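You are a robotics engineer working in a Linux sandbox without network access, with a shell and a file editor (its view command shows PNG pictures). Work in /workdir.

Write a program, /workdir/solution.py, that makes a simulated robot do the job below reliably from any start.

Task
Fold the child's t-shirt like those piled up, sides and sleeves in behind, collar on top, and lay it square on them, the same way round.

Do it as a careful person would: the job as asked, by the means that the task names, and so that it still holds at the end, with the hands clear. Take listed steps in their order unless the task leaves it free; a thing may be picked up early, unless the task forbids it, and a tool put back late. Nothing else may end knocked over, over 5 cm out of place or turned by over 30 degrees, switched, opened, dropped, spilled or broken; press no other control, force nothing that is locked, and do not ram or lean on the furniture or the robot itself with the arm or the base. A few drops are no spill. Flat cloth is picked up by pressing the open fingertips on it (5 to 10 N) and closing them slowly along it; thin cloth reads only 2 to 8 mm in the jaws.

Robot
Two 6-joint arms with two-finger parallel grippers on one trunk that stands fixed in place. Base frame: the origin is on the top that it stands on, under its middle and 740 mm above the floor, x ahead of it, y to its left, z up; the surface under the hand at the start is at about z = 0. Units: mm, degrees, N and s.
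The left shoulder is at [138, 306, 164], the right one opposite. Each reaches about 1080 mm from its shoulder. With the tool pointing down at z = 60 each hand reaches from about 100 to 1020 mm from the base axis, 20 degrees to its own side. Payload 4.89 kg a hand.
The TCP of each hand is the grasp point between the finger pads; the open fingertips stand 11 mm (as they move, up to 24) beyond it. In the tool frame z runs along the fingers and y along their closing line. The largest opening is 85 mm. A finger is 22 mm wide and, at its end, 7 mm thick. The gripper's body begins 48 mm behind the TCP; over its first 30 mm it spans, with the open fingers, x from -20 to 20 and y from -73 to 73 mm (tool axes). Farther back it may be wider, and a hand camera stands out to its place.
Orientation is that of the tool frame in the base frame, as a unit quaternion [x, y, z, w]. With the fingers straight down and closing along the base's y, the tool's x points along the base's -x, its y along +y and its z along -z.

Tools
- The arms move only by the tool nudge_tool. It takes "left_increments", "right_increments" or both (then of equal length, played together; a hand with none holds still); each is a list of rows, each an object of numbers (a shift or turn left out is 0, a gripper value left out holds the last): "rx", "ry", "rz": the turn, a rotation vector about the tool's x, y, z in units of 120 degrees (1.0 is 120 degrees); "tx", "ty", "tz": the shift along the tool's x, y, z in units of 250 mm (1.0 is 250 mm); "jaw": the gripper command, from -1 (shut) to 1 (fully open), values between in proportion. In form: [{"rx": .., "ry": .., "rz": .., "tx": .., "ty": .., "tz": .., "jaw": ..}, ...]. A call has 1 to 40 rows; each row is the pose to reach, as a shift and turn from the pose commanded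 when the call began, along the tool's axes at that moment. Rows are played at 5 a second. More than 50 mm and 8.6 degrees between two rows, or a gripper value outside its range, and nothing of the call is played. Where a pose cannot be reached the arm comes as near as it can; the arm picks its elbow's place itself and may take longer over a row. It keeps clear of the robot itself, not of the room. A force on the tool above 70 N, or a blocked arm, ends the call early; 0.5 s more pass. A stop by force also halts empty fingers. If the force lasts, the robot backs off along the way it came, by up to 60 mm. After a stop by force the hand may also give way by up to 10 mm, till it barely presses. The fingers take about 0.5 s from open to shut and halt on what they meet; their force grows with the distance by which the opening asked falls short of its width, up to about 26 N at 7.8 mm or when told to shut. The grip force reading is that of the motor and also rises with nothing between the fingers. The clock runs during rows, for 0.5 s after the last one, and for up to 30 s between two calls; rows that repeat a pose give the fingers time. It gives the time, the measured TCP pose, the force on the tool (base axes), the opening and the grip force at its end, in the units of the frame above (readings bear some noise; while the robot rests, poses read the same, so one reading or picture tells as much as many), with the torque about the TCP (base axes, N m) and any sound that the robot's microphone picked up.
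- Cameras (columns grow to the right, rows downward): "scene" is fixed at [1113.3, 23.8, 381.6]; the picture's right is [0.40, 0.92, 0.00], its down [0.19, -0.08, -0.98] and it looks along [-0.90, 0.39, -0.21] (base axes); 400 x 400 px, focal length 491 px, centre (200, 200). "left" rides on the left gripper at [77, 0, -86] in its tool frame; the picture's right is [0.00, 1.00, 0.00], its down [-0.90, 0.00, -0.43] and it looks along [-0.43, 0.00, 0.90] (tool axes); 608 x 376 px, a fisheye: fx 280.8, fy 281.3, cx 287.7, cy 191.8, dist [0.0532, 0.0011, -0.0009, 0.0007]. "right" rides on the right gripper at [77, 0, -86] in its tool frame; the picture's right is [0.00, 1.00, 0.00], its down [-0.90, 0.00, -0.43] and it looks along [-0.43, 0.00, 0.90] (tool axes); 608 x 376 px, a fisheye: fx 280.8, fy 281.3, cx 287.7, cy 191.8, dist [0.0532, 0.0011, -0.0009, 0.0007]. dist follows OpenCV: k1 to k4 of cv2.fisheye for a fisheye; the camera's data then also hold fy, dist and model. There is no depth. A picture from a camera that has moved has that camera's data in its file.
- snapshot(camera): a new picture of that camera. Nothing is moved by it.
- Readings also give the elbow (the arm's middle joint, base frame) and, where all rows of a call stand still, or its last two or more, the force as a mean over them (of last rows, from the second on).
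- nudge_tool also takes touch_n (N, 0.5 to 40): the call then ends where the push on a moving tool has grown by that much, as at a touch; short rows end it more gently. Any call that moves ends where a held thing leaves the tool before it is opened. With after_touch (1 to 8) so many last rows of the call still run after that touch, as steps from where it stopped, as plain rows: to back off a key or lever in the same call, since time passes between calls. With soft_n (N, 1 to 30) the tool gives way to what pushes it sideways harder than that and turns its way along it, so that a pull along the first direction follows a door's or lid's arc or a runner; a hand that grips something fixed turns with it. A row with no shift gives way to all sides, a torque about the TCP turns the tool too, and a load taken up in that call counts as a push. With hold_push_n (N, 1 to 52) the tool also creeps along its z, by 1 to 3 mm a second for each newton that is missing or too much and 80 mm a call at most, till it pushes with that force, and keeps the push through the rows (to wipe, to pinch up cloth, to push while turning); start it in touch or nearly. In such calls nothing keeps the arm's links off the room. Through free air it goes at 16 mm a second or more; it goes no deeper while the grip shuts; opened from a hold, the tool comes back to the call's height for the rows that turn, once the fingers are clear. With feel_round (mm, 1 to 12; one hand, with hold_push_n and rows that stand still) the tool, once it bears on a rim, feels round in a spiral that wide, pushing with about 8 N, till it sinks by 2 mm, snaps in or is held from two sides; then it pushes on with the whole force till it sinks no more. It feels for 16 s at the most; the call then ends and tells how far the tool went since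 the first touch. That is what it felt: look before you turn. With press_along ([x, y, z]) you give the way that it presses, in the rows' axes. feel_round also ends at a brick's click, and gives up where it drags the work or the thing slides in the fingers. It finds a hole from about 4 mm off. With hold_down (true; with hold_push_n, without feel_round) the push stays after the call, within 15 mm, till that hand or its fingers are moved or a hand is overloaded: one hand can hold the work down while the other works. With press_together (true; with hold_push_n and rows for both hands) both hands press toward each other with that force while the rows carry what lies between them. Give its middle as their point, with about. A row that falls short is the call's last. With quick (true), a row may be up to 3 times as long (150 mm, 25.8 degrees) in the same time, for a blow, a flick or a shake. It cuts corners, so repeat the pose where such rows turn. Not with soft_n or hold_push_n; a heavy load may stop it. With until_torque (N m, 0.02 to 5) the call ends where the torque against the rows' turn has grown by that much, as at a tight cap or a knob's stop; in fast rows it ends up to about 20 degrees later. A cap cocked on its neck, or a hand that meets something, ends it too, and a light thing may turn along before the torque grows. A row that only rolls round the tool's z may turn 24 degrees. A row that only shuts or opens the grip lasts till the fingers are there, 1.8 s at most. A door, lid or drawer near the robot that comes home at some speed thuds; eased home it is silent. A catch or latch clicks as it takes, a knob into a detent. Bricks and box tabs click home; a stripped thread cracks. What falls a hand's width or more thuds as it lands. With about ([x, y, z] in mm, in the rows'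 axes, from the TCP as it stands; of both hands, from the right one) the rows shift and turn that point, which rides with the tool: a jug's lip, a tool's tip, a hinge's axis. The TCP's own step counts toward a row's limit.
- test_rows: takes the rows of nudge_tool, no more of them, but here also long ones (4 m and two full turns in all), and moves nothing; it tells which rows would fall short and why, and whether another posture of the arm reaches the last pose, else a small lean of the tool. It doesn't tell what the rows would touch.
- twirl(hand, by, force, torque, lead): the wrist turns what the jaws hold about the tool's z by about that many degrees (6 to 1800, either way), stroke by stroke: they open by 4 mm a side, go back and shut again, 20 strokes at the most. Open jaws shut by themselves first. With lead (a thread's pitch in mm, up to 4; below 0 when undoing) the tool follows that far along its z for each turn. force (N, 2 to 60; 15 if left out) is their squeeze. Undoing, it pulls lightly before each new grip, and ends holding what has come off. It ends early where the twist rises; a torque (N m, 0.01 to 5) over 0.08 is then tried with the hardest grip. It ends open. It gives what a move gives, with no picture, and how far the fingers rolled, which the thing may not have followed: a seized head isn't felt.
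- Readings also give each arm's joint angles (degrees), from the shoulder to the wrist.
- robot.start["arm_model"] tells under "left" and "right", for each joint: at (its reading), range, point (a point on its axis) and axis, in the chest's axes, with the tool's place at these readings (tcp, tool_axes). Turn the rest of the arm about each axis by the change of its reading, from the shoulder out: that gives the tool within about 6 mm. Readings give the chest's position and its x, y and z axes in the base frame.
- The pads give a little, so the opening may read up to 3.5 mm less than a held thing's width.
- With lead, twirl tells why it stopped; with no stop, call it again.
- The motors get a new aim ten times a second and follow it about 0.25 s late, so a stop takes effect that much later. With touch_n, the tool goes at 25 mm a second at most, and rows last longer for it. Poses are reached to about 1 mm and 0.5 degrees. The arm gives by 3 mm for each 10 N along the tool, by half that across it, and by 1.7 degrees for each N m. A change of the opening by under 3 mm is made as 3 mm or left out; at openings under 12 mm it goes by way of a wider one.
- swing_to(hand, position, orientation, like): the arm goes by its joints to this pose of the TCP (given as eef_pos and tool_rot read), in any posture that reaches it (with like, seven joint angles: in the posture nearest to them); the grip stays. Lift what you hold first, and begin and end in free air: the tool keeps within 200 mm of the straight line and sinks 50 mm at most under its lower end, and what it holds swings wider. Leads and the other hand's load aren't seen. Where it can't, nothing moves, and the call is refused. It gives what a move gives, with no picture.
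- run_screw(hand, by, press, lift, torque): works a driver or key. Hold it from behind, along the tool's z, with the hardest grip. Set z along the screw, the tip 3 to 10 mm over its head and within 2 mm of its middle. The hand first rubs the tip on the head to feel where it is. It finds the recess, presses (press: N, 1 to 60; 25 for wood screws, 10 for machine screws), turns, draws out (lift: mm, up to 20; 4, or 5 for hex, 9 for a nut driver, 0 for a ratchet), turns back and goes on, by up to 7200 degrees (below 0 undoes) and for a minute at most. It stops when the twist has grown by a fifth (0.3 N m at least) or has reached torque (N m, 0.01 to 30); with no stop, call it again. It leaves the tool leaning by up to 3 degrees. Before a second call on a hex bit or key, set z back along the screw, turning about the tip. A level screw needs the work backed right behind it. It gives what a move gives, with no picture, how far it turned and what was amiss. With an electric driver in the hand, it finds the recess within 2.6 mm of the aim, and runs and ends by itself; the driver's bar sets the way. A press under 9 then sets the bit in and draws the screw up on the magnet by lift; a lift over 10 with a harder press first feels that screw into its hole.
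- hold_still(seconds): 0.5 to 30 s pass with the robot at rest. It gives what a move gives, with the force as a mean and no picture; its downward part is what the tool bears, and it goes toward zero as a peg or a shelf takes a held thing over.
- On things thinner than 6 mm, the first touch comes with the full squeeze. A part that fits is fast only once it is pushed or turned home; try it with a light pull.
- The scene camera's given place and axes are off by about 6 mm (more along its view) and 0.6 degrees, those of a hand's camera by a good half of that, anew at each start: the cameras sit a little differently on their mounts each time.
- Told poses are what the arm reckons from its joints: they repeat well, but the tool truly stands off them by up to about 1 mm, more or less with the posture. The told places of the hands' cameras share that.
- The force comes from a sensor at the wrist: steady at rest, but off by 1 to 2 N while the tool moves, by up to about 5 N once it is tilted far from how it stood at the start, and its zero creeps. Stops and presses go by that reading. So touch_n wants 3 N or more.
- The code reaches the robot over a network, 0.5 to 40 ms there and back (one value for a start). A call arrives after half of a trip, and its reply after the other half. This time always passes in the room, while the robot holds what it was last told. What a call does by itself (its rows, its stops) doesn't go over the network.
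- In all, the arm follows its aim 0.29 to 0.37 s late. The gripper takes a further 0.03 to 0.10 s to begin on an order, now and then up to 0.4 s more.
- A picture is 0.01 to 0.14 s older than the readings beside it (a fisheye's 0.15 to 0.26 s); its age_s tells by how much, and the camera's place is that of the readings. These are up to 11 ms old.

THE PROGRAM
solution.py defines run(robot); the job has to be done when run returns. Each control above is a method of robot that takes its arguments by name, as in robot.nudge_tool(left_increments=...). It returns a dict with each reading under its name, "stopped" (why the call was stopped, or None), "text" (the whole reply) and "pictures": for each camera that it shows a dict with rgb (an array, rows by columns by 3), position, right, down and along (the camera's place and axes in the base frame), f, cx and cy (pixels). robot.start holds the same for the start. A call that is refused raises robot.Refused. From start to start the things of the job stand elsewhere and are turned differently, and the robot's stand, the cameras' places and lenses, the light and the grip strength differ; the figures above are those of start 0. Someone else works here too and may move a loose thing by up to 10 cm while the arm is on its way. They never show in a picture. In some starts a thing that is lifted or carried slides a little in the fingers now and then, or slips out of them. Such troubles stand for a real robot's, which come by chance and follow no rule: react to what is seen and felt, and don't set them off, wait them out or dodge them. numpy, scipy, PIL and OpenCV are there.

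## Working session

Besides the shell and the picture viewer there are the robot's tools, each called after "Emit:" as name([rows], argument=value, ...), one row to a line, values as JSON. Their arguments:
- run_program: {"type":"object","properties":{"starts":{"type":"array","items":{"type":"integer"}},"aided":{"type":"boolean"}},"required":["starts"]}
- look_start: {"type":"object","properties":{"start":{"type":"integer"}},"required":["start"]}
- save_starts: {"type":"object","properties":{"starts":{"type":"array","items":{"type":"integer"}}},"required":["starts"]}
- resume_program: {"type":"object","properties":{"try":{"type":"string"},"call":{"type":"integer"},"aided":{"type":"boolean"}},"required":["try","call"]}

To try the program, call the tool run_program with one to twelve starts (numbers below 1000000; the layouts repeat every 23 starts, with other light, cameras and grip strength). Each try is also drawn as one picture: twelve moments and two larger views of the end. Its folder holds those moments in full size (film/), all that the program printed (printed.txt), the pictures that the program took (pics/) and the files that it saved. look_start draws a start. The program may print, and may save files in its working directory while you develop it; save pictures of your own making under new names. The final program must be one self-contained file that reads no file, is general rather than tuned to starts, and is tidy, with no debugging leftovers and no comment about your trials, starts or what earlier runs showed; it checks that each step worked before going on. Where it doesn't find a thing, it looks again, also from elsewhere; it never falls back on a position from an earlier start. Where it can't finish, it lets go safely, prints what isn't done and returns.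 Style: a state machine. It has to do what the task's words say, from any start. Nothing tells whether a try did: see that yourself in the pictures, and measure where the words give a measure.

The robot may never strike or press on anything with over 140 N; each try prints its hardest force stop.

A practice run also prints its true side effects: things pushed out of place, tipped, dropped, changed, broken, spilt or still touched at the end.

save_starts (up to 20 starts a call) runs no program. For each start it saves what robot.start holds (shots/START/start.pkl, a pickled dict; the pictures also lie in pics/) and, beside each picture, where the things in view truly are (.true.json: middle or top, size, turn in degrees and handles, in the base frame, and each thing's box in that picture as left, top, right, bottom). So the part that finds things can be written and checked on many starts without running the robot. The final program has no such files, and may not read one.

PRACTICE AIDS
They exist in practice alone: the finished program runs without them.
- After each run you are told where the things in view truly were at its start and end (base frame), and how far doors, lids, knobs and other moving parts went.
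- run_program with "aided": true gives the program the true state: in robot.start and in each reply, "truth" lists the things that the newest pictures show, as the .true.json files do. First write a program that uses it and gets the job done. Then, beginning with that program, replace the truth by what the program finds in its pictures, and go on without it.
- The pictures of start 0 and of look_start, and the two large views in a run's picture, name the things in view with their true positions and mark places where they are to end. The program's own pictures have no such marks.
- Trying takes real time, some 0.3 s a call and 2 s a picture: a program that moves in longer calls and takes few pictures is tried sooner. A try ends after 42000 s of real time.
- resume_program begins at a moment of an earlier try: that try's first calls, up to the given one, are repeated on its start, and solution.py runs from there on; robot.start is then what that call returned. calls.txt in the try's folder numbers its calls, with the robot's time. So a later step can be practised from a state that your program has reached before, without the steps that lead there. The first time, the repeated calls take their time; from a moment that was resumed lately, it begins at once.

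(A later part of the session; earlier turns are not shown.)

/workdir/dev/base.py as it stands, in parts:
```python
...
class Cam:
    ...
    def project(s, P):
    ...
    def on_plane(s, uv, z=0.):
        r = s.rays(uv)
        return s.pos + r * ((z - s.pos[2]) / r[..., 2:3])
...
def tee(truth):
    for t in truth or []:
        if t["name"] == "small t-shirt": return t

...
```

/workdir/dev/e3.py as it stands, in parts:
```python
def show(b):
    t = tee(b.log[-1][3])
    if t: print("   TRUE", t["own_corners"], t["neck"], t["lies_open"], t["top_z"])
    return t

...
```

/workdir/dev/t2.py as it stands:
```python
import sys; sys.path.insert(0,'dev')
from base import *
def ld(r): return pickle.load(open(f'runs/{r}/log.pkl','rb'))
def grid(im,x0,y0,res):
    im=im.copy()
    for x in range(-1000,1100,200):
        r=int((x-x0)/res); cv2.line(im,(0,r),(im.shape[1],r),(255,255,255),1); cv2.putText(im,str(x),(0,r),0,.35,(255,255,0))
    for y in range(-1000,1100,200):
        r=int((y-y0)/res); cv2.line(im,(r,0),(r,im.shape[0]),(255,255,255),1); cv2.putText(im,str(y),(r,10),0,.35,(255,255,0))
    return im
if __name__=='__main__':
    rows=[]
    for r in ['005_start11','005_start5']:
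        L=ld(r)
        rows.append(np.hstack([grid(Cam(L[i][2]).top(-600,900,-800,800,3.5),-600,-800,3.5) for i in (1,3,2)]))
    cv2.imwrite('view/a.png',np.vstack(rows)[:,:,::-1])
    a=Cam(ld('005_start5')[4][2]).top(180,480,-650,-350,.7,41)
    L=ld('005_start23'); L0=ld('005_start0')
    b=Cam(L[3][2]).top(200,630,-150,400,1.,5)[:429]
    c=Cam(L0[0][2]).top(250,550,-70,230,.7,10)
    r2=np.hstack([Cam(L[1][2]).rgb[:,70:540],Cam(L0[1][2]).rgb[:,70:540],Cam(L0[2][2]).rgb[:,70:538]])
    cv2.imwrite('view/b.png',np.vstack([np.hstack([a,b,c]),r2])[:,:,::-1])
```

Emit:
run_program(starts=[22,45,19,42,0,1,2,3,5,6,17,18], aided=true)

```text
start 22: the program crashed; ended at 3 s after 2 calls; force stops 0; side effects: none; picture: runs/006_start22/film.png
truly, at the start (base frame, mm): small t-shirt middle [539.0, -255.0, 32.0], its own corners (two of the hem, then the upper outer ends) [[506.0, -351.0, 6.0], [568.0, -287.0, 2.0], [640.0, -239.0, 3.0], [442.0, -228.0, 1.0]], the middle of its top edge [569.0, -153.0, 9.0], 23% lying open; folded t-shirt middle [294.0, -504.0, 30.0], turned -32.0 degrees; folded t-shirt middle [288.0, -503.0, 10.0], turned -33.0 degrees
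truly, at the end (base frame, mm): small t-shirt middle [539.0, -255.0, 32.0], its own corners (two of the hem, then the upper outer ends) [[506.0, -351.0, 6.0], [568.0, -287.0, 2.0], [640.0, -239.0, 3.0], [442.0, -228.0, 1.0]], the middle of its top edge [569.0, -153.0, 9.0], 23% lying open; folded t-shirt middle [294.0, -504.0, 30.0], turned -32.0 degrees; folded t-shirt middle [288.0, -503.0, 10.0], turned -33.0 degrees
{'left': (array([ 459.34075874, -232.82680913]), -15.554571270074405), 'right': (array([ 622.22169613, -241.81636497]), 9.001755122561306)}
approach   t=2.5 real=7  | l [449.3, -200.5, 162.5] w45.2 g0 F[0.8, -0.5, 0.0] | r [586.2, -275.2, 149.4] w45.2 g0 F[-1.0, -0.3, -1.6]
Traceback (most recent call last):
  File "solution.py", line 198, in run
    pinch(b, **g)
    ~~~~~^^^^^^^^
  File "solution.py", line 161, in pinch
    b.play({h: [(P3(p, ext(w) + depth + (6 if i == 0 else 0)), down(a), w) for i, w in enumerate(ws)] for h, (p, a) in g.items()}, "pinch")
    ~~~~~~^^^^^^^^^^^^^^^^^^^^^^^^^^^^^^^^^^^^^^^^^^^^^^^^^^^^^^^^^^^^^^^^^^^^^^^^^^^^^^^^^^^^^^^^^^^^^^^^^^^^^^^^^^^^^^^^^^^^^^^^^^^^^^^^^
  File "solution.py", line 79, in play
    r = s.robot.nudge_tool(**args, **kw)
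Refused: row 1 steps farther than a row can; nothing moved

start 45: the program crashed; ended at 3 s after 2 calls; force stops 0; side effects: none; picture: runs/006_start45/film.png
truly, at the start (base frame, mm): small t-shirt middle [539.0, -255.0, 32.0], its own corners (two of the hem, then the upper outer ends) [[506.0, -351.0, 6.0], [568.0, -287.0, 2.0], [640.0, -239.0, 3.0], [442.0, -228.0, 1.0]], the middle of its top edge [569.0, -153.0, 9.0], 23% lying open; folded t-shirt middle [294.0, -504.0, 30.0], turned -32.0 degrees; folded t-shirt middle [288.0, -503.0, 10.0], turned -33.0 degrees
truly, at the end (base frame, mm): small t-shirt middle [539.0, -255.0, 32.0], its own corners (two of the hem, then the upper outer ends) [[506.0, -351.0, 6.0], [568.0, -287.0, 2.0], [640.0, -239.0, 3.0], [442.0, -228.0, 1.0]], the middle of its top edge [569.0, -153.0, 9.0], 23% lying open; folded t-shirt middle [294.0, -504.0, 30.0], turned -32.0 degrees; folded t-shirt middle [288.0, -503.0, 10.0], turned -33.0 degrees
{'left': (array([ 459.34075874, -232.82680913]), -105.5545712700744), 'right': (array([ 622.22169613, -241.81636497]), 99.00175512256129)}
approach   t=3.1 real=9 stopped in row 13 (left hand): the arm was blocked (arm near the other arm); the commanded pose is now the measured one | l [480.4, -201.9, 164.5] w45.1 g0 F[-0.4, 0.0, -0.4] | r [577.7, -325.1, 162.7] w45.1 g0 F[-0.2, 0.6, -0.9]
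Traceback (most recent call last):
  File "solution.py", line 198, in run
    pinch(b, **g)
    ~~~~~^^^^^^^^
  File "solution.py", line 161, in pinch
    b.play({h: [(P3(p, ext(w) + depth + (6 if i == 0 else 0)), down(a), w) for i, w in enumerate(ws)] for h, (p, a) in g.items()}, "pinch")
    ~~~~~~^^^^^^^^^^^^^^^^^^^^^^^^^^^^^^^^^^^^^^^^^^^^^^^^^^^^^^^^^^^^^^^^^^^^^^^^^^^^^^^^^^^^^^^^^^^^^^^^^^^^^^^^^^^^^^^^^^^^^^^^^^^^^^^^^
  File "solution.py", line 79, in play
    r = s.robot.nudge_tool(**args, **kw)
Refused: row 1 steps farther than a row can; nothing moved

start 19: the program crashed; ended at 4 s after 2 calls; force stops 0; side effects: none; picture: runs/006_start19/film.png
truly, at the start (base frame, mm): small t-shirt middle [528.0, -250.0, 32.0], its own corners (two of the hem, then the upper outer ends) [[479.0, -338.0, 6.0], [551.0, -286.0, 2.0], [630.0, -252.0, 3.0], [437.0, -206.0, 1.0]], the middle of its top edge [575.0, -155.0, 9.0], 23% lying open; folded t-shirt middle [312.0, -486.0, 30.0], turned -34.0 degrees; folded t-shirt middle [306.0, -485.0, 10.0], turned -36.0 degrees
truly, at the end (base frame, mm): small t-shirt middle [528.0, -250.0, 32.0], its own corners (two of the hem, then the upper outer ends) [[479.0, -338.0, 6.0], [551.0, -286.0, 2.0], [630.0, -252.0, 3.0], [437.0, -206.0, 1.0]], the middle of its top edge [575.0, -155.0, 9.0], 23% lying open; folded t-shirt middle [312.0, -486.0, 30.0], turned -34.0 degrees; folded t-shirt middle [306.0, -485.0, 10.0], turned -36.0 degrees
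{'left': (array([ 453.20511811, -213.83544172]), -25.804532399947107), 'right': (array([ 612.00345921, -251.64712665]), -1.1233027140754288)}
approach   t=3.6 real=9  | l [455.0, -196.3, 144.1] w45.1 g0 F[0.0, 0.1, 0.3] | r [607.8, -269.5, 139.9] w45.1 g0 F[-0.1, -0.7, 0.7]
Traceback (most recent call last):
  File "solution.py", line 198, in run
    pinch(b, **g)
    ~~~~~^^^^^^^^
  File "solution.py", line 161, in pinch
    b.play({h: [(P3(p, ext(w) + depth + (6 if i == 0 else 0)), down(a), w) for i, w in enumerate(ws)] for h, (p, a) in g.items()}, "pinch")
    ~~~~~~^^^^^^^^^^^^^^^^^^^^^^^^^^^^^^^^^^^^^^^^^^^^^^^^^^^^^^^^^^^^^^^^^^^^^^^^^^^^^^^^^^^^^^^^^^^^^^^^^^^^^^^^^^^^^^^^^^^^^^^^^^^^^^^^^
  File "solution.py", line 79, in play
    r = s.robot.nudge_tool(**args, **kw)
Refused: row 1 steps farther than a row can; nothing moved

start 42: the program crashed; ended at 4 s after 2 calls; force stops 0; side effects: none; picture: runs/006_start42/film.png
truly, at the start (base frame, mm): small t-shirt middle [528.0, -250.0, 32.0], its own corners (two of the hem, then the upper outer ends) [[479.0, -338.0, 6.0], [551.0, -286.0, 2.0], [630.0, -252.0, 3.0], [437.0, -206.0, 1.0]], the middle of its top edge [575.0, -155.0, 9.0], 23% lying open; folded t-shirt middle [312.0, -486.0, 30.0], turned -34.0 degrees; folded t-shirt middle [306.0, -485.0, 10.0], turned -36.0 degrees
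truly, at the end (base frame, mm): small t-shirt middle [528.0, -250.0, 32.0], its own corners (two of the hem, then the upper outer ends) [[479.0, -338.0, 6.0], [551.0, -286.0, 2.0], [630.0, -252.0, 3.0], [437.0, -206.0, 1.0]], the middle of its top edge [575.0, -155.0, 9.0], 23% lying open; folded t-shirt middle [312.0, -486.0, 30.0], turned -34.0 degrees; folded t-shirt middle [306.0, -485.0, 10.0], turned -36.0 degrees
{'left': (array([ 453.20511811, -213.83544172]), -115.8045323999471), 'right': (array([ 612.00345921, -251.64712665]), 88.87669728592456)}
approach   t=3.5 real=9  | l [454.1, -202.4, 147.9] w45.1 g0 F[0.4, 0.1, -0.2] | r [601.8, -277.2, 141.5] w45.1 g0 F[-0.9, 0.0, 0.3]
Traceback (most recent call last):
  File "solution.py", line 198, in run
    pinch(b, **g)
    ~~~~~^^^^^^^^
  File "solution.py", line 161, in pinch
    b.play({h: [(P3(p, ext(w) + depth + (6 if i == 0 else 0)), down(a), w) for i, w in enumerate(ws)] for h, (p, a) in g.items()}, "pinch")
    ~~~~~~^^^^^^^^^^^^^^^^^^^^^^^^^^^^^^^^^^^^^^^^^^^^^^^^^^^^^^^^^^^^^^^^^^^^^^^^^^^^^^^^^^^^^^^^^^^^^^^^^^^^^^^^^^^^^^^^^^^^^^^^^^^^^^^^^
  File "solution.py", line 79, in play
    r = s.robot.nudge_tool(**args, **kw)
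Refused: row 1 steps farther than a row can; nothing moved

start 0: the program ran to its end; ended at 45 s after 17 calls; force stops 0; side effects: none; picture: runs/006_start0/film.png
truly, at the start (base frame, mm): small t-shirt middle [474.0, 533.0, 32.0], its own corners (two of the hem, then the upper outer ends) [[561.0, 481.0, 6.0], [511.0, 555.0, 2.0], [479.0, 635.0, 3.0], [428.0, 444.0, 1.0]], the middle of its top edge [380.0, 583.0, 9.0], 23% lying open; folded t-shirt middle [708.0, 291.0, 30.0], turned 42.0 degrees
truly, at the end (base frame, mm): small t-shirt middle [354.0, 171.0, 8.0], its own corners (two of the hem, then the upper outer ends) [[378.0, 108.0, 5.0], [199.0, 30.0, 7.0], [458.0, -8.0, 10.0], [338.0, 327.0, 5.0]], the middle of its top edge [489.0, 221.0, 2.0], 60% lying open
approach   t=2.7 real=20  | l [436.4, 459.6, 42.2] w45.2 g0 F[-0.2, -0.1, 0.5] | r [467.1, 83.1, 343.1] w85.2 g0 F[0.0, 0.1, 0.1]
pinch      t=6.0 real=112  | l [437.6, 460.5, 27.1] w4.0 g26 F[0.1, -2.0, 8.7] | r [467.0, 83.1, 343.1] w85.2 g0 F[-0.1, 0.0, -0.1]
lift       t=12.2 real=283  | l [328.8, -80.1, 469.7] w4.0 g26 F[0.0, 0.3, -0.7] | r [418.9, -520.4, 420.0] w85.2 g0 F[-0.1, 0.2, -0.1]
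lay        t=15.7 real=378  | l [472.4, 315.4, 34.9] w4.0 g27 F[-0.4, -0.7, 1.5] | r [419.0, -520.3, 420.0] w85.2 g0 F[-0.2, 0.1, -0.3]
look       t=19.0 real=488  | l [472.3, 315.6, 34.6] w4.0 g26 F[-0.4, -0.5, 1.9] | r [409.4, 50.0, 419.7] w85.2 g0 F[0.2, -0.1, 0.0]
snap 0 right line 3.4s
   TRUE [[329.0, 123.0, 15.0], [433.0, -28.0, 2.0], [340.0, 16.0, 22.0], [466.0, 298.0, 9.0]] [370.0, 189.0, 2.0] 0.39 39.0
approach   t=22.0 real=600  | l [472.3, 315.6, 34.7] w4.0 g26 F[-0.5, -0.6, 1.3] | r [430.0, -11.0, 41.9] w45.2 g0 F[0.0, 0.0, 0.2]
pinch      t=29.7 real=888  | l [472.3, 315.5, 34.7] w4.0 g26 F[-0.4, -0.8, 1.5] | r [430.6, -10.1, 26.6] w4.0 g7 F[-0.1, 0.9, 5.4]
snap 1 right  4.3s
lift       t=32.6 real=986  | l [657.5, 151.4, 349.5] w4.0 g26 F[-0.1, -0.3, -0.3] | r [554.8, -129.7, 350.2] w4.0 g8 F[-0.2, 0.4, -0.4]
stretch    t=35.9 real=1086 stopped in row 8 (left hand): the force on the tool changed by as much as was asked; the commanded pose now lies on the row's line, as far along as the tool got | l [676.5, 203.5, 349.2] w4.0 g25 F[-0.7, -2.0, -0.2] | r [535.7, -181.7, 350.7] w4.0 g7 F[0.6, 2.7, -0.2]
sep 410.12916258174084
snap 2 scene hang 1.4s
   TRUE [[586.0, 7.0, 203.0], [534.0, -196.0, 325.0], [594.0, -68.0, 81.0], [670.0, 186.0, 323.0]] [625.0, 145.0, 159.0] 0.19 346.0
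snap 3 left hang 3.4s
lay        t=39.6 real=1195  | l [337.6, 323.9, 33.4] w4.0 g26 F[0.6, -2.6, 3.5] | r [198.5, -56.1, 32.8] w4.0 g8 F[1.3, 2.0, 0.2]
jaws       t=40.9 real=1225  | l [337.2, 323.9, 32.3] w45.2 g0 F[0.4, -0.1, 0.6] | r [198.2, -56.2, 32.3] w44.8 g0 F[0.1, 0.5, 0.2]
look       t=44.8 real=1252  | l [409.9, 88.8, 449.2] w85.2 g0 F[-1.0, 0.5, -0.3] | r [421.4, -480.7, 419.8] w84.8 g0 F[-0.1, -0.2, -0.3]
snap 4 left look 2.5s
   TRUE [[378.0, 108.0, 5.0], [199.0, 30.0, 7.0], [458.0, -8.0, 10.0], [338.0, 327.0, 5.0]] [489.0, 221.0, 2.0] 0.6 39.0

start 1: the program ran to its end; ended at 48 s after 17 calls; force stops 0; side effects: none; picture: runs/006_start1/film.png
truly, at the start (base frame, mm): small t-shirt middle [481.0, 508.0, 32.0], its own corners (two of the hem, then the upper outer ends) [[582.0, 496.0, 6.0], [505.0, 542.0, 2.0], [444.0, 602.0, 3.0], [476.0, 407.0, 1.0]], the middle of its top edge [375.0, 514.0, 9.0], 23% lying open; folded t-shirt middle [671.0, 322.0, 30.0], turned 57.0 degrees; folded t-shirt middle [671.0, 316.0, 10.0], turned 55.0 degrees
truly, at the end (base frame, mm): small t-shirt middle [329.0, 113.0, 9.0], its own corners (two of the hem, then the upper outer ends) [[411.0, 305.0, 2.0], [415.0, 132.0, 3.0], [178.0, -44.0, 10.0], [500.0, 125.0, 4.0]], the middle of its top edge [330.0, -33.0, 13.0], 55% lying open
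approach   t=2.3 real=14  | l [563.9, 498.4, 41.7] w45.1 g0 F[-0.3, -0.2, 0.3] | r [561.1, 1.8, 320.4] w85.0 g0 F[0.0, 0.1, 0.1]
pinch      t=10.2 real=249  | l [565.0, 499.3, 28.0] w1.8 g18 F[1.0, -0.4, 9.7] | r [561.0, 1.7, 320.4] w85.0 g0 F[0.6, -0.2, -0.2]
lift       t=16.5 real=371  | l [327.8, -79.5, 469.0] w1.8 g17 F[-0.1, -0.2, -0.3] | r [419.5, -519.8, 419.2] w85.0 g0 F[0.0, -0.5, -0.5]
lay        t=20.0 real=451  | l [471.2, 315.8, 33.9] w1.8 g17 F[0.0, -0.4, 0.6] | r [419.6, -519.6, 419.3] w85.0 g0 F[0.1, -0.2, -0.8]
look       t=23.2 real=536  | l [471.4, 315.9, 33.7] w1.8 g18 F[0.0, -0.5, 0.7] | r [409.3, 50.6, 419.9] w85.0 g0 F[-0.1, -0.1, -0.9]
snap 0 right line 4.2s
   TRUE [[468.0, 251.0, 2.0], [310.0, 174.0, 2.0], [379.0, -82.0, 5.0], [439.0, 114.0, 1.0]] [346.0, 10.0, 5.0] 0.41 65.0
approach   t=25.8 real=608  | l [471.5, 315.7, 33.8] w1.8 g18 F[0.1, -0.6, 0.5] | r [381.2, -60.5, 42.0] w45.1 g0 F[-0.4, 0.0, -0.3]
pinch      t=33.1 real=826  | l [471.5, 315.7, 33.8] w1.8 g17 F[-0.2, -0.5, 0.7] | r [382.2, -60.2, 26.7] w4.5 g11 F[-0.3, 0.5, 5.8]
snap 1 right  4.1s
lift       t=36.0 real=909  | l [666.7, 178.7, 349.5] w1.8 g17 F[0.1, -0.4, -0.4] | r [545.2, -156.9, 350.1] w4.5 g12 F[-1.1, 0.7, -1.2]
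stretch    t=38.9 real=984 stopped in row 7 (right hand): the force on the tool changed by as much as was asked; the commanded pose now lies on the row's line, as far along as the tool got | l [682.5, 221.2, 349.0] w1.8 g18 F[-0.3, -2.0, 0.0] | r [529.6, -199.0, 349.7] w4.5 g11 F[1.0, 1.8, -0.9]
sep 447.1542686814026
snap 2 scene hang 1.6s
   TRUE [[677.0, 198.0, 256.0], [601.0, 58.0, 180.0], [524.0, -217.0, 331.0], [619.0, 78.0, 109.0]] [569.0, -128.0, 208.0] 0.2 344.0
snap 3 left hang 3.6s
lay        t=42.6 real=1085  | l [342.8, 340.3, 33.0] w1.8 g17 F[0.1, -1.7, 0.3] | r [192.5, -73.0, 31.9] w4.5 g12 F[1.2, 1.2, -0.5]
jaws       t=43.6 real=1112  | l [342.9, 340.5, 32.9] w45.5 g0 F[0.5, -0.3, 0.0] | r [192.5, -73.0, 31.7] w44.8 g0 F[0.3, -0.1, -0.9]
look       t=47.5 real=1133  | l [409.8, 90.5, 451.1] w85.0 g0 F[-0.1, -0.4, -0.8] | r [419.3, -479.6, 422.2] w84.7 g0 F[0.0, 0.5, -0.6]
snap 4 left look 2.9s
   TRUE [[411.0, 305.0, 2.0], [415.0, 132.0, 3.0], [178.0, -44.0, 10.0], [500.0, 125.0, 4.0]] [330.0, -33.0, 13.0] 0.55 33.0

start 2: the program ran to its end; ended at 47 s after 17 calls; force stops 0; side effects: none; picture: runs/006_start2/film.png
truly, at the start (base frame, mm): small t-shirt middle [529.0, 561.0, 32.0], its own corners (two of the hem, then the upper outer ends) [[616.0, 509.0, 6.0], [566.0, 583.0, 2.0], [534.0, 663.0, 3.0], [483.0, 472.0, 1.0]], the middle of its top edge [436.0, 611.0, 9.0], 23% lying open; folded t-shirt middle [688.0, 343.0, 30.0], turned 53.0 degrees; folded t-shirt middle [687.0, 338.0, 10.0], turned 52.0 degrees
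truly, at the end (base frame, mm): small t-shirt middle [303.0, 135.0, 14.0], its own corners (two of the hem, then the upper outer ends) [[224.0, -43.0, 2.0], [212.0, -11.0, 7.0], [329.0, 131.0, 4.0], [308.0, 127.0, 10.0]], the middle of its top edge [346.0, 327.0, 21.0], 39% lying open
approach   t=2.0 real=10  | l [452.0, 603.0, 42.5] w45.1 g0 F[-0.4, -0.3, 0.4] | r [474.1, 31.1, 283.8] w85.1 g0 F[0.2, 0.5, 0.0]
pinch      t=4.9 real=98  | l [452.7, 603.7, 27.1] w4.5 g20 F[1.0, 0.6, 8.0] | r [474.0, 31.1, 283.8] w85.1 g0 F[0.1, 0.3, 0.2]
lift       t=11.5 real=259  | l [328.2, -79.0, 469.6] w3.9 g19 F[-0.1, 0.2, -0.5] | r [419.4, -520.3, 419.9] w85.1 g0 F[-0.4, 0.8, -0.5]
lay        t=14.9 real=347  | l [472.2, 316.5, 34.7] w3.9 g19 F[-0.3, -1.0, 2.3] | r [419.6, -519.9, 420.0] w85.1 g0 F[-0.3, 0.7, -0.2]
look       t=19.0 real=512  | l [472.2, 315.6, 34.7] w3.9 g19 F[-0.3, -0.9, 2.0] | r [410.4, 49.1, 420.8] w85.1 g0 F[-0.2, 0.5, -0.3]
snap 0 right line 6.0s
   TRUE [[328.0, 14.0, 14.0], [372.0, 18.0, 8.0], [363.0, 179.0, 25.0], [408.0, 153.0, 27.0]] [468.0, 302.0, 23.0] 0.35 60.0
approach   t=22.8 real=673  | l [472.1, 315.7, 34.7] w3.9 g19 F[0.0, -0.7, 2.0] | r [375.8, 9.0, 42.0] w45.1 g0 F[0.6, 0.0, 0.1]
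pinch      t=30.2 real=999  | l [472.2, 315.6, 34.7] w3.9 g19 F[-0.2, -0.7, 1.9] | r [376.1, 9.4, 28.5] w3.9 g8 F[-1.5, 1.6, 9.7]
snap 1 right  5.2s
lift       t=33.8 real=1105  | l [656.3, 148.5, 349.9] w3.9 g20 F[0.1, 0.1, 0.0] | r [554.8, -124.6, 347.5] w3.6 g6 F[0.2, 0.4, -0.4]
stretch    t=36.5 real=1166 stopped in row 6 (left hand): the force on the tool changed by as much as was asked; the commanded pose now lies on the row's line, as far along as the tool got | l [671.3, 188.7, 349.5] w3.9 g19 F[-0.2, -1.1, -0.2] | r [540.2, -164.4, 347.9] w3.6 g6 F[0.8, 1.4, -0.3]
sep 376.65551900908076
snap 2 scene hang 2.3s
   TRUE [[530.0, -170.0, 299.0], [542.0, -158.0, 324.0], [584.0, 45.0, 248.0], [583.0, 33.0, 263.0]] [668.0, 175.0, 337.0] 0.22 347.0
snap 3 left hang 3.7s
lay        t=40.2 real=1241  | l [331.0, 307.8, 33.1] w3.9 g19 F[1.2, -2.1, 4.3] | r [203.7, -38.3, 32.6] w3.6 g6 F[1.2, 0.8, 1.2]
jaws       t=43.2 real=1298  | l [330.8, 307.6, 34.3] w44.8 g0 F[0.4, 0.1, 0.5] | r [203.8, -38.8, 31.6] w45.1 g0 F[0.0, 0.1, 0.3]
look       t=47.2 real=1319  | l [409.3, 90.4, 450.2] w84.8 g0 F[0.1, -0.1, -0.3] | r [418.7, -480.9, 420.3] w85.1 g0 F[-0.4, 1.1, -0.4]
snap 4 left look 2.2s
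   TRUE [[224.0, -43.0, 2.0], [212.0, -11.0, 7.0], [329.0, 131.0, 4.0], [308.0, 127.0, 10.0]] [346.0, 327.0, 21.0] 0.39 42.0

start 3: the program ran to its end; ended at 41 s after 17 calls; force stops 0; side effects: none; picture: runs/006_start3/film.png
truly, at the start (base frame, mm): small t-shirt middle [488.0, 551.0, 32.0], its own corners (two of the hem, then the upper outer ends) [[570.0, 492.0, 6.0], [526.0, 570.0, 2.0], [502.0, 652.0, 3.0], [434.0, 466.0, 1.0]], the middle of its top edge [399.0, 609.0, 9.0], 23% lying open; folded t-shirt middle [706.0, 291.0, 30.0], turned 53.0 degrees; folded t-shirt middle [705.0, 286.0, 10.0], turned 52.0 degrees
truly, at the end (base frame, mm): small t-shirt middle [326.0, 104.0, 7.0], its own corners (two of the hem, then the upper outer ends) [[435.0, -93.0, 11.0], [528.0, 164.0, 5.0], [336.0, 341.0, 13.0], [192.0, -51.0, 2.0]], the middle of its top edge [337.0, 115.0, 2.0], 68% lying open
approach   t=3.3 real=17  | l [499.1, 634.2, 42.3] w45.3 g0 F[0.0, 0.0, 0.7] | r [467.2, 83.9, 297.2] w85.2 g0 F[0.1, 0.0, 0.1]
pinch      t=6.6 real=120  | l [499.2, 634.8, 26.5] w4.3 g36 F[-0.9, -0.1, 6.2] | r [467.2, 83.9, 297.1] w85.2 g0 F[0.2, 0.1, -0.1]
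lift       t=13.5 real=303  | l [328.0, -79.1, 470.1] w4.3 g36 F[0.2, 0.3, -0.2] | r [419.8, -520.2, 420.2] w85.2 g0 F[1.5, 0.3, 1.0]
lay        t=17.0 real=402  | l [471.8, 315.6, 34.3] w4.3 g36 F[-0.2, -0.2, 0.7] | r [419.9, -520.1, 420.3] w85.2 g0 F[1.4, 0.3, 0.9]
look       t=20.5 real=512  | l [471.9, 315.3, 34.2] w4.3 g36 F[-0.1, -0.1, 0.4] | r [409.8, 49.7, 419.9] w85.2 g0 F[1.7, -1.0, 0.7]
snap 0 right line 5.0s
   TRUE [[438.0, -24.0, 12.0], [341.0, 101.0, 9.0], [479.0, 335.0, 13.0], [297.0, -16.0, 1.0]] [394.0, 135.0, 6.0] 0.38 40.0
approach   t=23.6 real=617  | l [471.9, 315.3, 34.2] w4.3 g36 F[-0.1, -0.2, 0.6] | r [297.5, -19.7, 42.2] w45.3 g0 F[0.8, 0.4, 0.1]
pinch      t=26.7 real=737  | l [471.9, 315.2, 34.2] w4.3 g35 F[-0.1, -0.1, 0.9] | r [298.1, -19.1, 26.5] w5.6 g24 F[1.8, -0.2, 6.0]
snap 1 right  4.5s
lift       t=29.8 real=857  | l [665.5, 174.4, 350.2] w4.3 g36 F[-0.1, 0.0, -0.3] | r [546.9, -152.1, 350.7] w5.6 g24 F[0.7, 0.9, -0.7]
stretch    t=32.2 real=938 stopped in row 5 (left hand): the force on the tool changed by as much as was asked; the commanded pose now lies on the row's line, as far along as the tool got | l [676.9, 206.8, 349.4] w4.3 g36 F[-0.8, -1.9, -0.2] | r [535.3, -184.5, 350.5] w5.6 g24 F[1.9, 1.8, -0.6]
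sep 416.1339447822059
snap 2 scene hang 2.6s
   TRUE [[573.0, -130.0, 102.0], [645.0, 125.0, 110.0], [684.0, 226.0, 328.0], [536.0, -182.0, 325.0]] [610.0, 16.0, 254.0] 0.15 352.0
snap 3 left hang 3.9s
lay        t=36.0 real=1075  | l [337.4, 325.2, 32.7] w4.3 g37 F[0.9, -1.2, 1.2] | r [197.4, -57.1, 32.5] w5.6 g24 F[1.4, 0.6, -0.4]
jaws       t=37.3 real=1105  | l [337.4, 325.2, 32.6] w45.3 g0 F[0.8, 0.3, 0.4] | r [197.5, -57.1, 32.4] w45.6 g0 F[1.1, -0.5, -0.2]
look       t=41.2 real=1119  | l [410.5, 89.1, 450.7] w85.2 g0 F[-0.4, 1.2, -1.0] | r [418.1, -479.8, 420.5] w85.2 g0 F[1.6, -0.7, 0.2]
snap 4 left look 2.3s
   TRUE [[435.0, -93.0, 11.0], [528.0, 164.0, 5.0], [336.0, 341.0, 13.0], [192.0, -51.0, 2.0]] [337.0, 115.0, 2.0] 0.68 27.0

start 5: the program ran to its end; ended at 52 s after 17 calls; force stops 0; side effects: none; picture: runs/006_start5/film.png
truly, at the start (base frame, mm): small t-shirt middle [522.0, -255.0, 32.0], its own corners (two of the hem, then the upper outer ends) [[447.0, -323.0, 6.0], [532.0, -296.0, 2.0], [618.0, -290.0, 3.0], [450.0, -184.0, 1.0]], the middle of its top edge [597.0, -180.0, 9.0], 23% lying open; folded t-shirt middle [330.0, -500.0, 30.0], turned -48.0 degrees; folded t-shirt middle [326.0, -500.0, 10.0], turned -49.0 degrees
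truly, at the end (base frame, mm): small t-shirt middle [300.0, -130.0, 6.0], its own corners (two of the hem, then the upper outer ends) [[337.0, -75.0, 6.0], [145.0, 62.0, 2.0], [432.0, 34.0, 5.0], [311.0, -282.0, 27.0]], the middle of its top edge [438.0, -199.0, 2.0], 65% lying open; folded t-shirt middle [330.0, -500.0, 30.0], turned -48.0 degrees; folded t-shirt middle [326.0, -500.0, 10.0], turned -49.0 degrees
approach   t=3.3 real=15  | l [559.9, -28.0, 342.1] w85.2 g0 F[0.1, 0.2, 0.5] | r [462.0, -196.4, 42.8] w45.2 g0 F[0.1, 0.6, 0.8]
pinch      t=15.3 real=351  | l [559.8, -28.0, 342.1] w85.2 g0 F[-0.2, 0.2, 0.2] | r [463.0, -196.9, 26.9] w4.5 g10 F[-1.0, -0.3, 8.3]
lift       t=20.6 real=482  | l [419.8, 520.4, 420.3] w85.2 g0 F[-0.2, 0.2, -0.2] | r [287.4, 89.1, 470.5] w4.5 g10 F[0.7, 0.4, -0.3]
lay        t=24.1 real=586  | l [419.9, 520.3, 420.3] w85.2 g0 F[-0.4, 0.0, -0.1] | r [430.8, -305.8, 34.7] w4.5 g11 F[0.6, 1.3, 1.3]
look       t=27.3 real=692  | l [369.3, -39.6, 420.5] w85.2 g0 F[-0.8, 0.5, 0.0] | r [430.9, -305.8, 34.6] w4.5 g11 F[0.4, 1.3, 1.4]
snap 0 left line 4.6s
   TRUE [[427.0, -72.0, 12.0], [244.0, -17.0, 3.0], [317.0, 12.0, 15.0], [425.0, -288.0, 11.0]] [427.0, -141.0, 2.0] 0.4 40.0
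approach   t=30.3 real=790  | l [256.6, -38.6, 42.3] w45.2 g0 F[-0.1, 0.2, 0.7] | r [431.0, -305.6, 34.7] w4.5 g10 F[0.7, 1.2, 1.0]
pinch      t=37.8 real=1063  | l [257.6, -38.9, 26.5] w4.0 g10 F[0.2, -0.3, 6.5] | r [431.0, -305.7, 34.7] w4.5 g11 F[0.7, 1.3, 1.1]
snap 1 left  3.8s
lift       t=41.1 real=1163  | l [517.1, 134.9, 349.6] w4.0 g9 F[0.0, 0.1, 0.0] | r [614.6, -136.5, 349.8] w4.5 g10 F[0.8, 0.5, -0.3]
stretch    t=44.2 real=1230 stopped in row 7 (right hand): the force on the tool changed by as much as was asked; the commanded pose now lies on the row's line, as far along as the tool got | l [499.2, 183.4, 349.9] w4.0 g9 F[0.9, -1.7, 0.4] | r [633.0, -185.7, 349.8] w4.5 g10 F[-0.1, 1.9, 0.2]
sep 392.6031838892803
snap 2 scene hang 1.2s
   TRUE [[574.0, 25.0, 206.0], [485.0, 197.0, 331.0], [519.0, 72.0, 77.0], [627.0, -168.0, 326.0]] [631.0, -115.0, 152.0] 0.18 350.0
snap 3 left hang 3.2s
lay        t=47.9 real=1304  | l [161.7, 57.9, 32.0] w4.0 g9 F[0.8, -1.7, 0.6] | r [294.4, -304.6, 32.5] w4.5 g11 F[1.1, 2.6, 3.4]
jaws       t=49.0 real=1324  | l [162.0, 57.7, 31.7] w44.5 g0 F[-0.1, 0.5, 0.5] | r [294.3, -304.9, 31.2] w45.5 g0 F[0.8, 0.6, 0.5]
look       t=52.2 real=1347  | l [368.8, -80.4, 449.5] w85.2 g0 F[0.2, 0.5, -0.6] | r [419.0, -479.4, 419.8] w85.2 g0 F[0.7, 0.9, 0.2]
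snap 4 left look 2.7s
   TRUE [[337.0, -75.0, 6.0], [145.0, 62.0, 2.0], [432.0, 34.0, 5.0], [311.0, -282.0, 27.0]] [438.0, -199.0, 2.0] 0.65 35.0

start 6: the program ran to its end; ended at 47 s after 17 calls; force stops 0; side effects: none; picture: runs/006_start6/film.png
truly, at the start (base frame, mm): small t-shirt middle [623.0, -423.0, 32.0], its own corners (two of the hem, then the upper outer ends) [[554.0, -498.0, 6.0], [636.0, -464.0, 2.0], [721.0, -449.0, 3.0], [544.0, -360.0, 1.0]], the middle of its top edge [690.0, -342.0, 9.0], 23% lying open; folded t-shirt middle [397.0, -633.0, 30.0], turned -46.0 degrees; folded t-shirt middle [393.0, -634.0, 10.0], turned -48.0 degrees
truly, at the end (base frame, mm): small t-shirt middle [269.0, -81.0, 11.0], its own corners (two of the hem, then the upper outer ends) [[305.0, -211.0, 2.0], [418.0, -114.0, 5.0], [197.0, 30.0, 4.0], [387.0, -67.0, 1.0]], the middle of its top edge [191.0, 52.0, 2.0], 45% lying open; folded t-shirt middle [397.0, -633.0, 30.0], turned -46.0 degrees; folded t-shirt middle [393.0, -634.0, 10.0], turned -48.0 degrees
approach   t=2.4 real=19  | l [558.6, -50.8, 307.8] w85.3 g0 F[-0.5, 0.0, 0.0] | r [565.6, -484.2, 42.0] w45.1 g0 F[0.0, 0.2, 0.4]
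pinch      t=10.0 real=253  | l [558.5, -50.8, 307.9] w85.3 g0 F[-0.1, -0.3, 0.1] | r [566.9, -485.8, 27.6] w2.3 g3 F[0.9, -0.9, 6.3]
lift       t=16.6 real=376  | l [419.6, 519.7, 419.5] w85.3 g0 F[0.1, -0.6, -0.4] | r [287.2, 88.7, 470.4] w1.3 g28 F[0.0, -0.2, -0.5]
lay        t=20.0 real=455  | l [419.7, 519.6, 419.5] w85.3 g0 F[0.3, -0.4, -0.1] | r [431.4, -305.7, 33.9] w1.3 g28 F[-0.3, 0.3, 0.5]
look       t=23.2 real=533  | l [369.5, -39.8, 419.5] w85.3 g0 F[0.4, 0.2, -0.3] | r [431.4, -305.6, 34.0] w1.3 g28 F[0.1, -0.1, 0.4]
snap 0 left line 3.9s
   TRUE [[430.0, -261.0, 45.0], [306.0, -154.0, 27.0], [372.0, -26.0, 1.0], [392.0, -60.0, 42.0]] [324.0, -25.0, 2.0] 0.33 67.0
approach   t=26.2 real=613  | l [352.9, -16.6, 42.0] w45.1 g0 F[0.3, 0.0, -0.1] | r [431.4, -305.7, 34.0] w1.3 g28 F[0.1, -0.3, 0.5]
pinch      t=33.7 real=889  | l [353.2, -17.5, 28.0] w7.1 g11 F[-1.1, -0.2, 10.2] | r [431.4, -305.6, 34.0] w1.3 g28 F[0.1, -0.2, 0.8]
snap 1 left  4.7s
lift       t=36.7 real=994  | l [520.5, 125.5, 349.8] w6.7 g10 F[0.3, -0.7, -0.9] | r [611.7, -127.6, 349.5] w1.3 g28 F[-0.1, -0.5, 0.0]
stretch    t=39.5 real=1075 stopped in row 6 (right hand): the force on the tool changed by as much as was asked; the commanded pose now lies on the row's line, as far along as the tool got | l [504.5, 168.0, 349.8] w6.7 g10 F[0.9, -1.8, -0.5] | r [626.6, -170.0, 349.7] w1.3 g28 F[-0.5, 1.5, -0.3]
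sep 359.37782346716943
snap 2 scene hang 1.3s
   TRUE [[588.0, -132.0, 287.0], [595.0, -48.0, 150.0], [509.0, 149.0, 306.0], [562.0, -8.0, 153.0]] [485.0, 158.0, 303.0] 0.22 349.0
snap 3 left hang 3.4s
lay        t=43.1 real=1184  | l [167.5, 40.4, 33.4] w6.7 g10 F[1.4, -1.1, 0.7] | r [287.9, -289.2, 32.7] w1.3 g28 F[0.8, 1.7, 1.3]
jaws       t=44.1 real=1204  | l [167.7, 40.6, 32.2] w44.7 g0 F[0.2, -0.5, -0.7] | r [288.4, -289.7, 32.2] w45.6 g0 F[0.4, -0.1, 0.0]
look       t=47.3 real=1229  | l [370.2, -79.5, 450.9] w84.8 g0 F[0.6, 0.7, -0.9] | r [419.5, -479.8, 421.3] w85.3 g0 F[-0.2, 0.1, -0.3]
snap 4 left look 2.8s
   TRUE [[305.0, -211.0, 2.0], [418.0, -114.0, 5.0], [197.0, 30.0, 4.0], [387.0, -67.0, 1.0]] [191.0, 52.0, 2.0] 0.45 45.0

start 17: the program ran to its end; ended at 44 s after 17 calls; force stops 0; side effects: none; picture: runs/006_start17/film.png
truly, at the start (base frame, mm): small t-shirt middle [515.0, -282.0, 32.0], its own corners (two of the hem, then the upper outer ends) [[448.0, -358.0, 6.0], [530.0, -322.0, 2.0], [614.0, -306.0, 3.0], [436.0, -220.0, 1.0]], the middle of its top edge [581.0, -199.0, 9.0], 23% lying open; folded t-shirt middle [285.0, -494.0, 30.0], turned -53.0 degrees; folded t-shirt middle [281.0, -496.0, 10.0], turned -54.0 degrees
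truly, at the end (base frame, mm): small t-shirt middle [290.0, -128.0, 10.0], its own corners (two of the hem, then the upper outer ends) [[347.0, 49.0, 2.0], [206.0, 54.0, 2.0], [367.0, -133.0, 7.0], [433.0, -190.0, 10.0]], the middle of its top edge [288.0, -329.0, 21.0], 54% lying open; folded t-shirt middle [285.0, -494.0, 30.0], turned -53.0 degrees; folded t-shirt middle [281.0, -496.0, 10.0], turned -54.0 degrees
approach   t=3.3 real=12  | l [385.2, -49.4, 346.6] w85.1 g0 F[0.0, 0.0, 0.3] | r [569.8, -212.9, 41.9] w45.2 g0 F[0.0, -0.1, 0.5]
pinch      t=6.6 real=117  | l [385.1, -49.3, 346.6] w85.1 g0 F[0.1, 0.2, 0.3] | r [570.5, -213.3, 27.1] w4.4 g31 F[1.5, -0.6, 7.5]
lift       t=13.2 real=279  | l [419.7, 520.0, 419.9] w85.1 g0 F[0.0, -0.4, 0.1] | r [288.6, 88.8, 470.4] w4.0 g32 F[-0.1, -0.2, -0.1]
lay        t=16.6 real=364  | l [419.7, 520.1, 419.8] w85.1 g0 F[-0.2, -0.5, 0.2] | r [431.3, -305.8, 34.5] w4.0 g31 F[-0.2, 0.8, 1.2]
look       t=19.9 real=458  | l [369.0, -40.0, 420.0] w85.1 g0 F[-0.3, 0.4, 0.2] | r [431.6, -305.6, 34.6] w4.0 g31 F[-0.3, 0.8, 1.3]
snap 0 left line 4.4s
   TRUE [[310.0, 11.0, 4.0], [312.0, 33.0, 17.0], [334.0, -174.0, 1.0], [334.0, -164.0, 5.0]] [437.0, -318.0, 27.0] 0.33 48.0
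approach   t=22.4 real=539  | l [285.4, 25.6, 41.4] w45.2 g0 F[-0.1, -0.1, 0.6] | r [431.6, -305.6, 34.7] w4.0 g31 F[-0.3, 0.4, 0.8]
pinch      t=30.0 real=805  | l [286.4, 24.8, 26.4] w4.8 g9 F[0.1, -0.8, 5.7] | r [431.6, -305.6, 34.6] w4.0 g31 F[0.0, 0.7, 1.1]
snap 1 left  4.3s
lift       t=33.0 real=904  | l [510.2, 155.2, 349.8] w4.4 g8 F[-0.1, -0.3, -0.1] | r [622.9, -157.2, 349.7] w4.0 g31 F[-0.1, 0.5, 0.0]
stretch    t=35.9 real=988 stopped in row 6 (right hand): the force on the tool changed by as much as was asked; the commanded pose now lies on the row's line, as far along as the tool got | l [494.0, 196.8, 349.5] w4.4 g7 F[0.8, -2.1, -0.1] | r [639.1, -200.8, 349.4] w4.0 g31 F[-1.0, 2.4, 0.4]
sep 423.2490756044247
snap 2 scene hang 2.2s
   TRUE [[498.0, 122.0, 183.0], [507.0, 168.0, 303.0], [571.0, -60.0, 191.0], [618.0, -118.0, 147.0]] [644.0, -213.0, 341.0] 0.2 347.0
snap 3 left hang 3.4s
lay        t=39.6 real=1093  | l [156.4, 73.3, 30.9] w4.4 g8 F[1.1, -1.6, 0.4] | r [298.3, -320.0, 32.8] w4.0 g31 F[-0.2, 2.1, 1.2]
jaws       t=40.8 real=1121  | l [156.7, 73.1, 30.9] w44.8 g0 F[0.2, -0.3, 0.1] | r [298.7, -320.2, 32.9] w44.8 g0 F[0.1, 0.5, 0.5]
look       t=44.1 real=1132  | l [368.7, -79.4, 448.8] w84.7 g0 F[-0.3, 0.7, -0.2] | r [418.9, -478.9, 422.5] w84.7 g0 F[0.3, 0.5, -0.5]
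snap 4 left look 2.9s
   TRUE [[347.0, 49.0, 2.0], [206.0, 54.0, 2.0], [367.0, -133.0, 7.0], [433.0, -190.0, 10.0]] [288.0, -329.0, 21.0] 0.54 38.0

start 18: the program ran to its end; ended at 38 s after 17 calls; force stops 0; side effects: none; picture: runs/006_start18/film.png
truly, at the start (base frame, mm): small t-shirt middle [535.0, -257.0, 32.0], its own corners (two of the hem, then the upper outer ends) [[457.0, -321.0, 6.0], [544.0, -299.0, 2.0], [629.0, -296.0, 3.0], [467.0, -183.0, 1.0]], the middle of its top edge [613.0, -185.0, 9.0], 23% lying open; folded t-shirt middle [294.0, -487.0, 30.0], turned -42.0 degrees; folded t-shirt middle [290.0, -487.0, 10.0], turned -43.0 degrees
truly, at the end (base frame, mm): small t-shirt middle [278.0, -102.0, 6.0], its own corners (two of the hem, then the upper outer ends) [[389.0, 86.0, 2.0], [478.0, -183.0, 11.0], [310.0, -327.0, 5.0], [164.0, 80.0, 1.0]], the middle of its top edge [300.0, -97.0, 6.0], 68% lying open; folded t-shirt middle [294.0, -487.0, 30.0], turned -42.0 degrees; folded t-shirt middle [290.0, -487.0, 10.0], turned -43.0 degrees
approach   t=3.0 real=16  | l [385.9, -43.8, 304.7] w85.2 g0 F[0.2, -0.2, -0.1] | r [611.8, -288.8, 41.6] w45.1 g0 F[-0.3, 0.0, 0.0]
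pinch      t=6.2 real=114  | l [385.8, -43.8, 304.7] w85.2 g0 F[0.2, -0.1, -0.2] | r [612.6, -289.0, 26.9] w4.1 g38 F[1.8, -0.4, 4.5]
lift       t=12.1 real=274  | l [419.1, 519.7, 420.4] w85.2 g0 F[1.0, 0.6, -0.4] | r [287.3, 88.9, 469.6] w4.1 g38 F[0.6, -0.3, -1.1]
lay        t=15.5 real=368  | l [419.2, 519.5, 420.4] w85.2 g0 F[1.1, 0.7, -0.4] | r [430.8, -305.9, 34.0] w4.1 g38 F[1.3, 0.4, -0.2]
look       t=18.7 real=472  | l [369.2, -40.6, 419.6] w85.2 g0 F[0.9, 0.7, -0.3] | r [431.1, -305.6, 34.2] w4.1 g38 F[1.2, 0.3, -0.1]
snap 0 left line 4.6s
   TRUE [[247.0, 51.0, 12.0], [372.0, -53.0, 6.0], [439.0, -328.0, 8.0], [381.0, 87.0, 1.0]] [350.0, -133.0, 2.0] 0.45 42.0
approach   t=21.9 real=588  | l [367.3, 67.7, 41.7] w45.1 g0 F[1.2, 0.1, 0.6] | r [431.2, -305.6, 34.3] w4.1 g37 F[1.1, 0.1, 0.1]
pinch      t=24.8 real=695  | l [368.2, 67.6, 26.4] w4.3 g26 F[0.4, 0.2, 5.6] | r [431.2, -305.6, 34.3] w4.1 g37 F[1.2, -0.1, 0.0]
snap 1 left  4.0s
lift       t=27.6 real=800  | l [506.7, 162.4, 350.3] w4.3 g26 F[0.8, 0.0, -0.6] | r [625.4, -164.9, 349.4] w4.1 g38 F[0.7, -0.2, -0.5]
stretch    t=29.8 real=882 stopped in row 5 (right hand): the force on the tool changed by as much as was asked; the commanded pose now lies on the row's line, as far along as the tool got | l [496.1, 191.7, 350.3] w4.3 g27 F[1.2, -1.2, -1.1] | r [636.4, -194.7, 349.7] w4.1 g38 F[0.2, 1.5, -0.6]
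sep 411.0832154199438
snap 2 scene hang 1.3s
   TRUE [[505.0, 125.0, 102.0], [612.0, -117.0, 109.0], [644.0, -216.0, 323.0], [491.0, 210.0, 319.0]] [559.0, -3.0, 257.0] 0.14 353.0
snap 3 left hang 3.8s
lay        t=33.6 real=1024  | l [159.6, 64.9, 30.3] w4.3 g25 F[1.8, -1.2, 0.1] | r [295.4, -314.9, 33.3] w4.1 g38 F[0.7, 0.3, -0.6]
jaws       t=34.8 real=1055  | l [159.7, 64.9, 30.3] w45.6 g0 F[1.0, -0.1, 0.0] | r [295.5, -314.8, 33.3] w44.9 g0 F[1.1, -0.4, -0.7]
look       t=38.0 real=1081  | l [369.8, -80.0, 449.4] w85.2 g0 F[1.9, 0.8, -0.4] | r [419.2, -480.4, 421.8] w84.7 g0 F[0.4, 0.6, -0.8]
snap 4 left look 3.1s
   TRUE [[389.0, 86.0, 2.0], [478.0, -183.0, 11.0], [310.0, -327.0, 5.0], [164.0, 80.0, 1.0]] [300.0, -97.0, 6.0] 0.68 29.0
```

```bash
cd /workdir; cat > dev/t3.py <<'E'
import sys; sys.path.insert(0,'dev')
from base import *
from t2 import ld
def top(e,c,R=260,res=1.5,z=5,lab=''):
    cam=Cam(e[2]); im=cam.top(c[0]-R,c[0]+R,c[1]-R,c[1]+R,res,z).copy()
    t=tee(e[3])
    if t:
        for p,n in zip(t['own_corners']+[t['neck']],['h0','h1','s2','s3','n']):
            q=cam.on_plane(cam.project(np.array(p)),z)
            u=(int((q[1]-c[1]+R)/res),int((q[0]-c[0]+R)/res)); cv2.circle(im,u,2,(255,255,0),-1); cv2.putText(im,n,u,0,.4,(255,255,255))
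    cv2.putText(im,lab,(3,15),0,.5,(255,255,0))
    return im
if __name__=='__main__':
    rows=[]
    for ss in [(0,1,2,3),(5,6,17,18)]:
        for k in (0,4):
            rows.append(np.hstack([top(ld(f'006_start{s}')[k],tee(ld(f'006_start{s}')[k][3])['centre'],lab=str(s)) for s in ss]))
    cv2.imwrite('view/a.png',np.vstack(rows)[:,:,::-1])
E
python3 dev/t3.py
```

```text
(no output)
```

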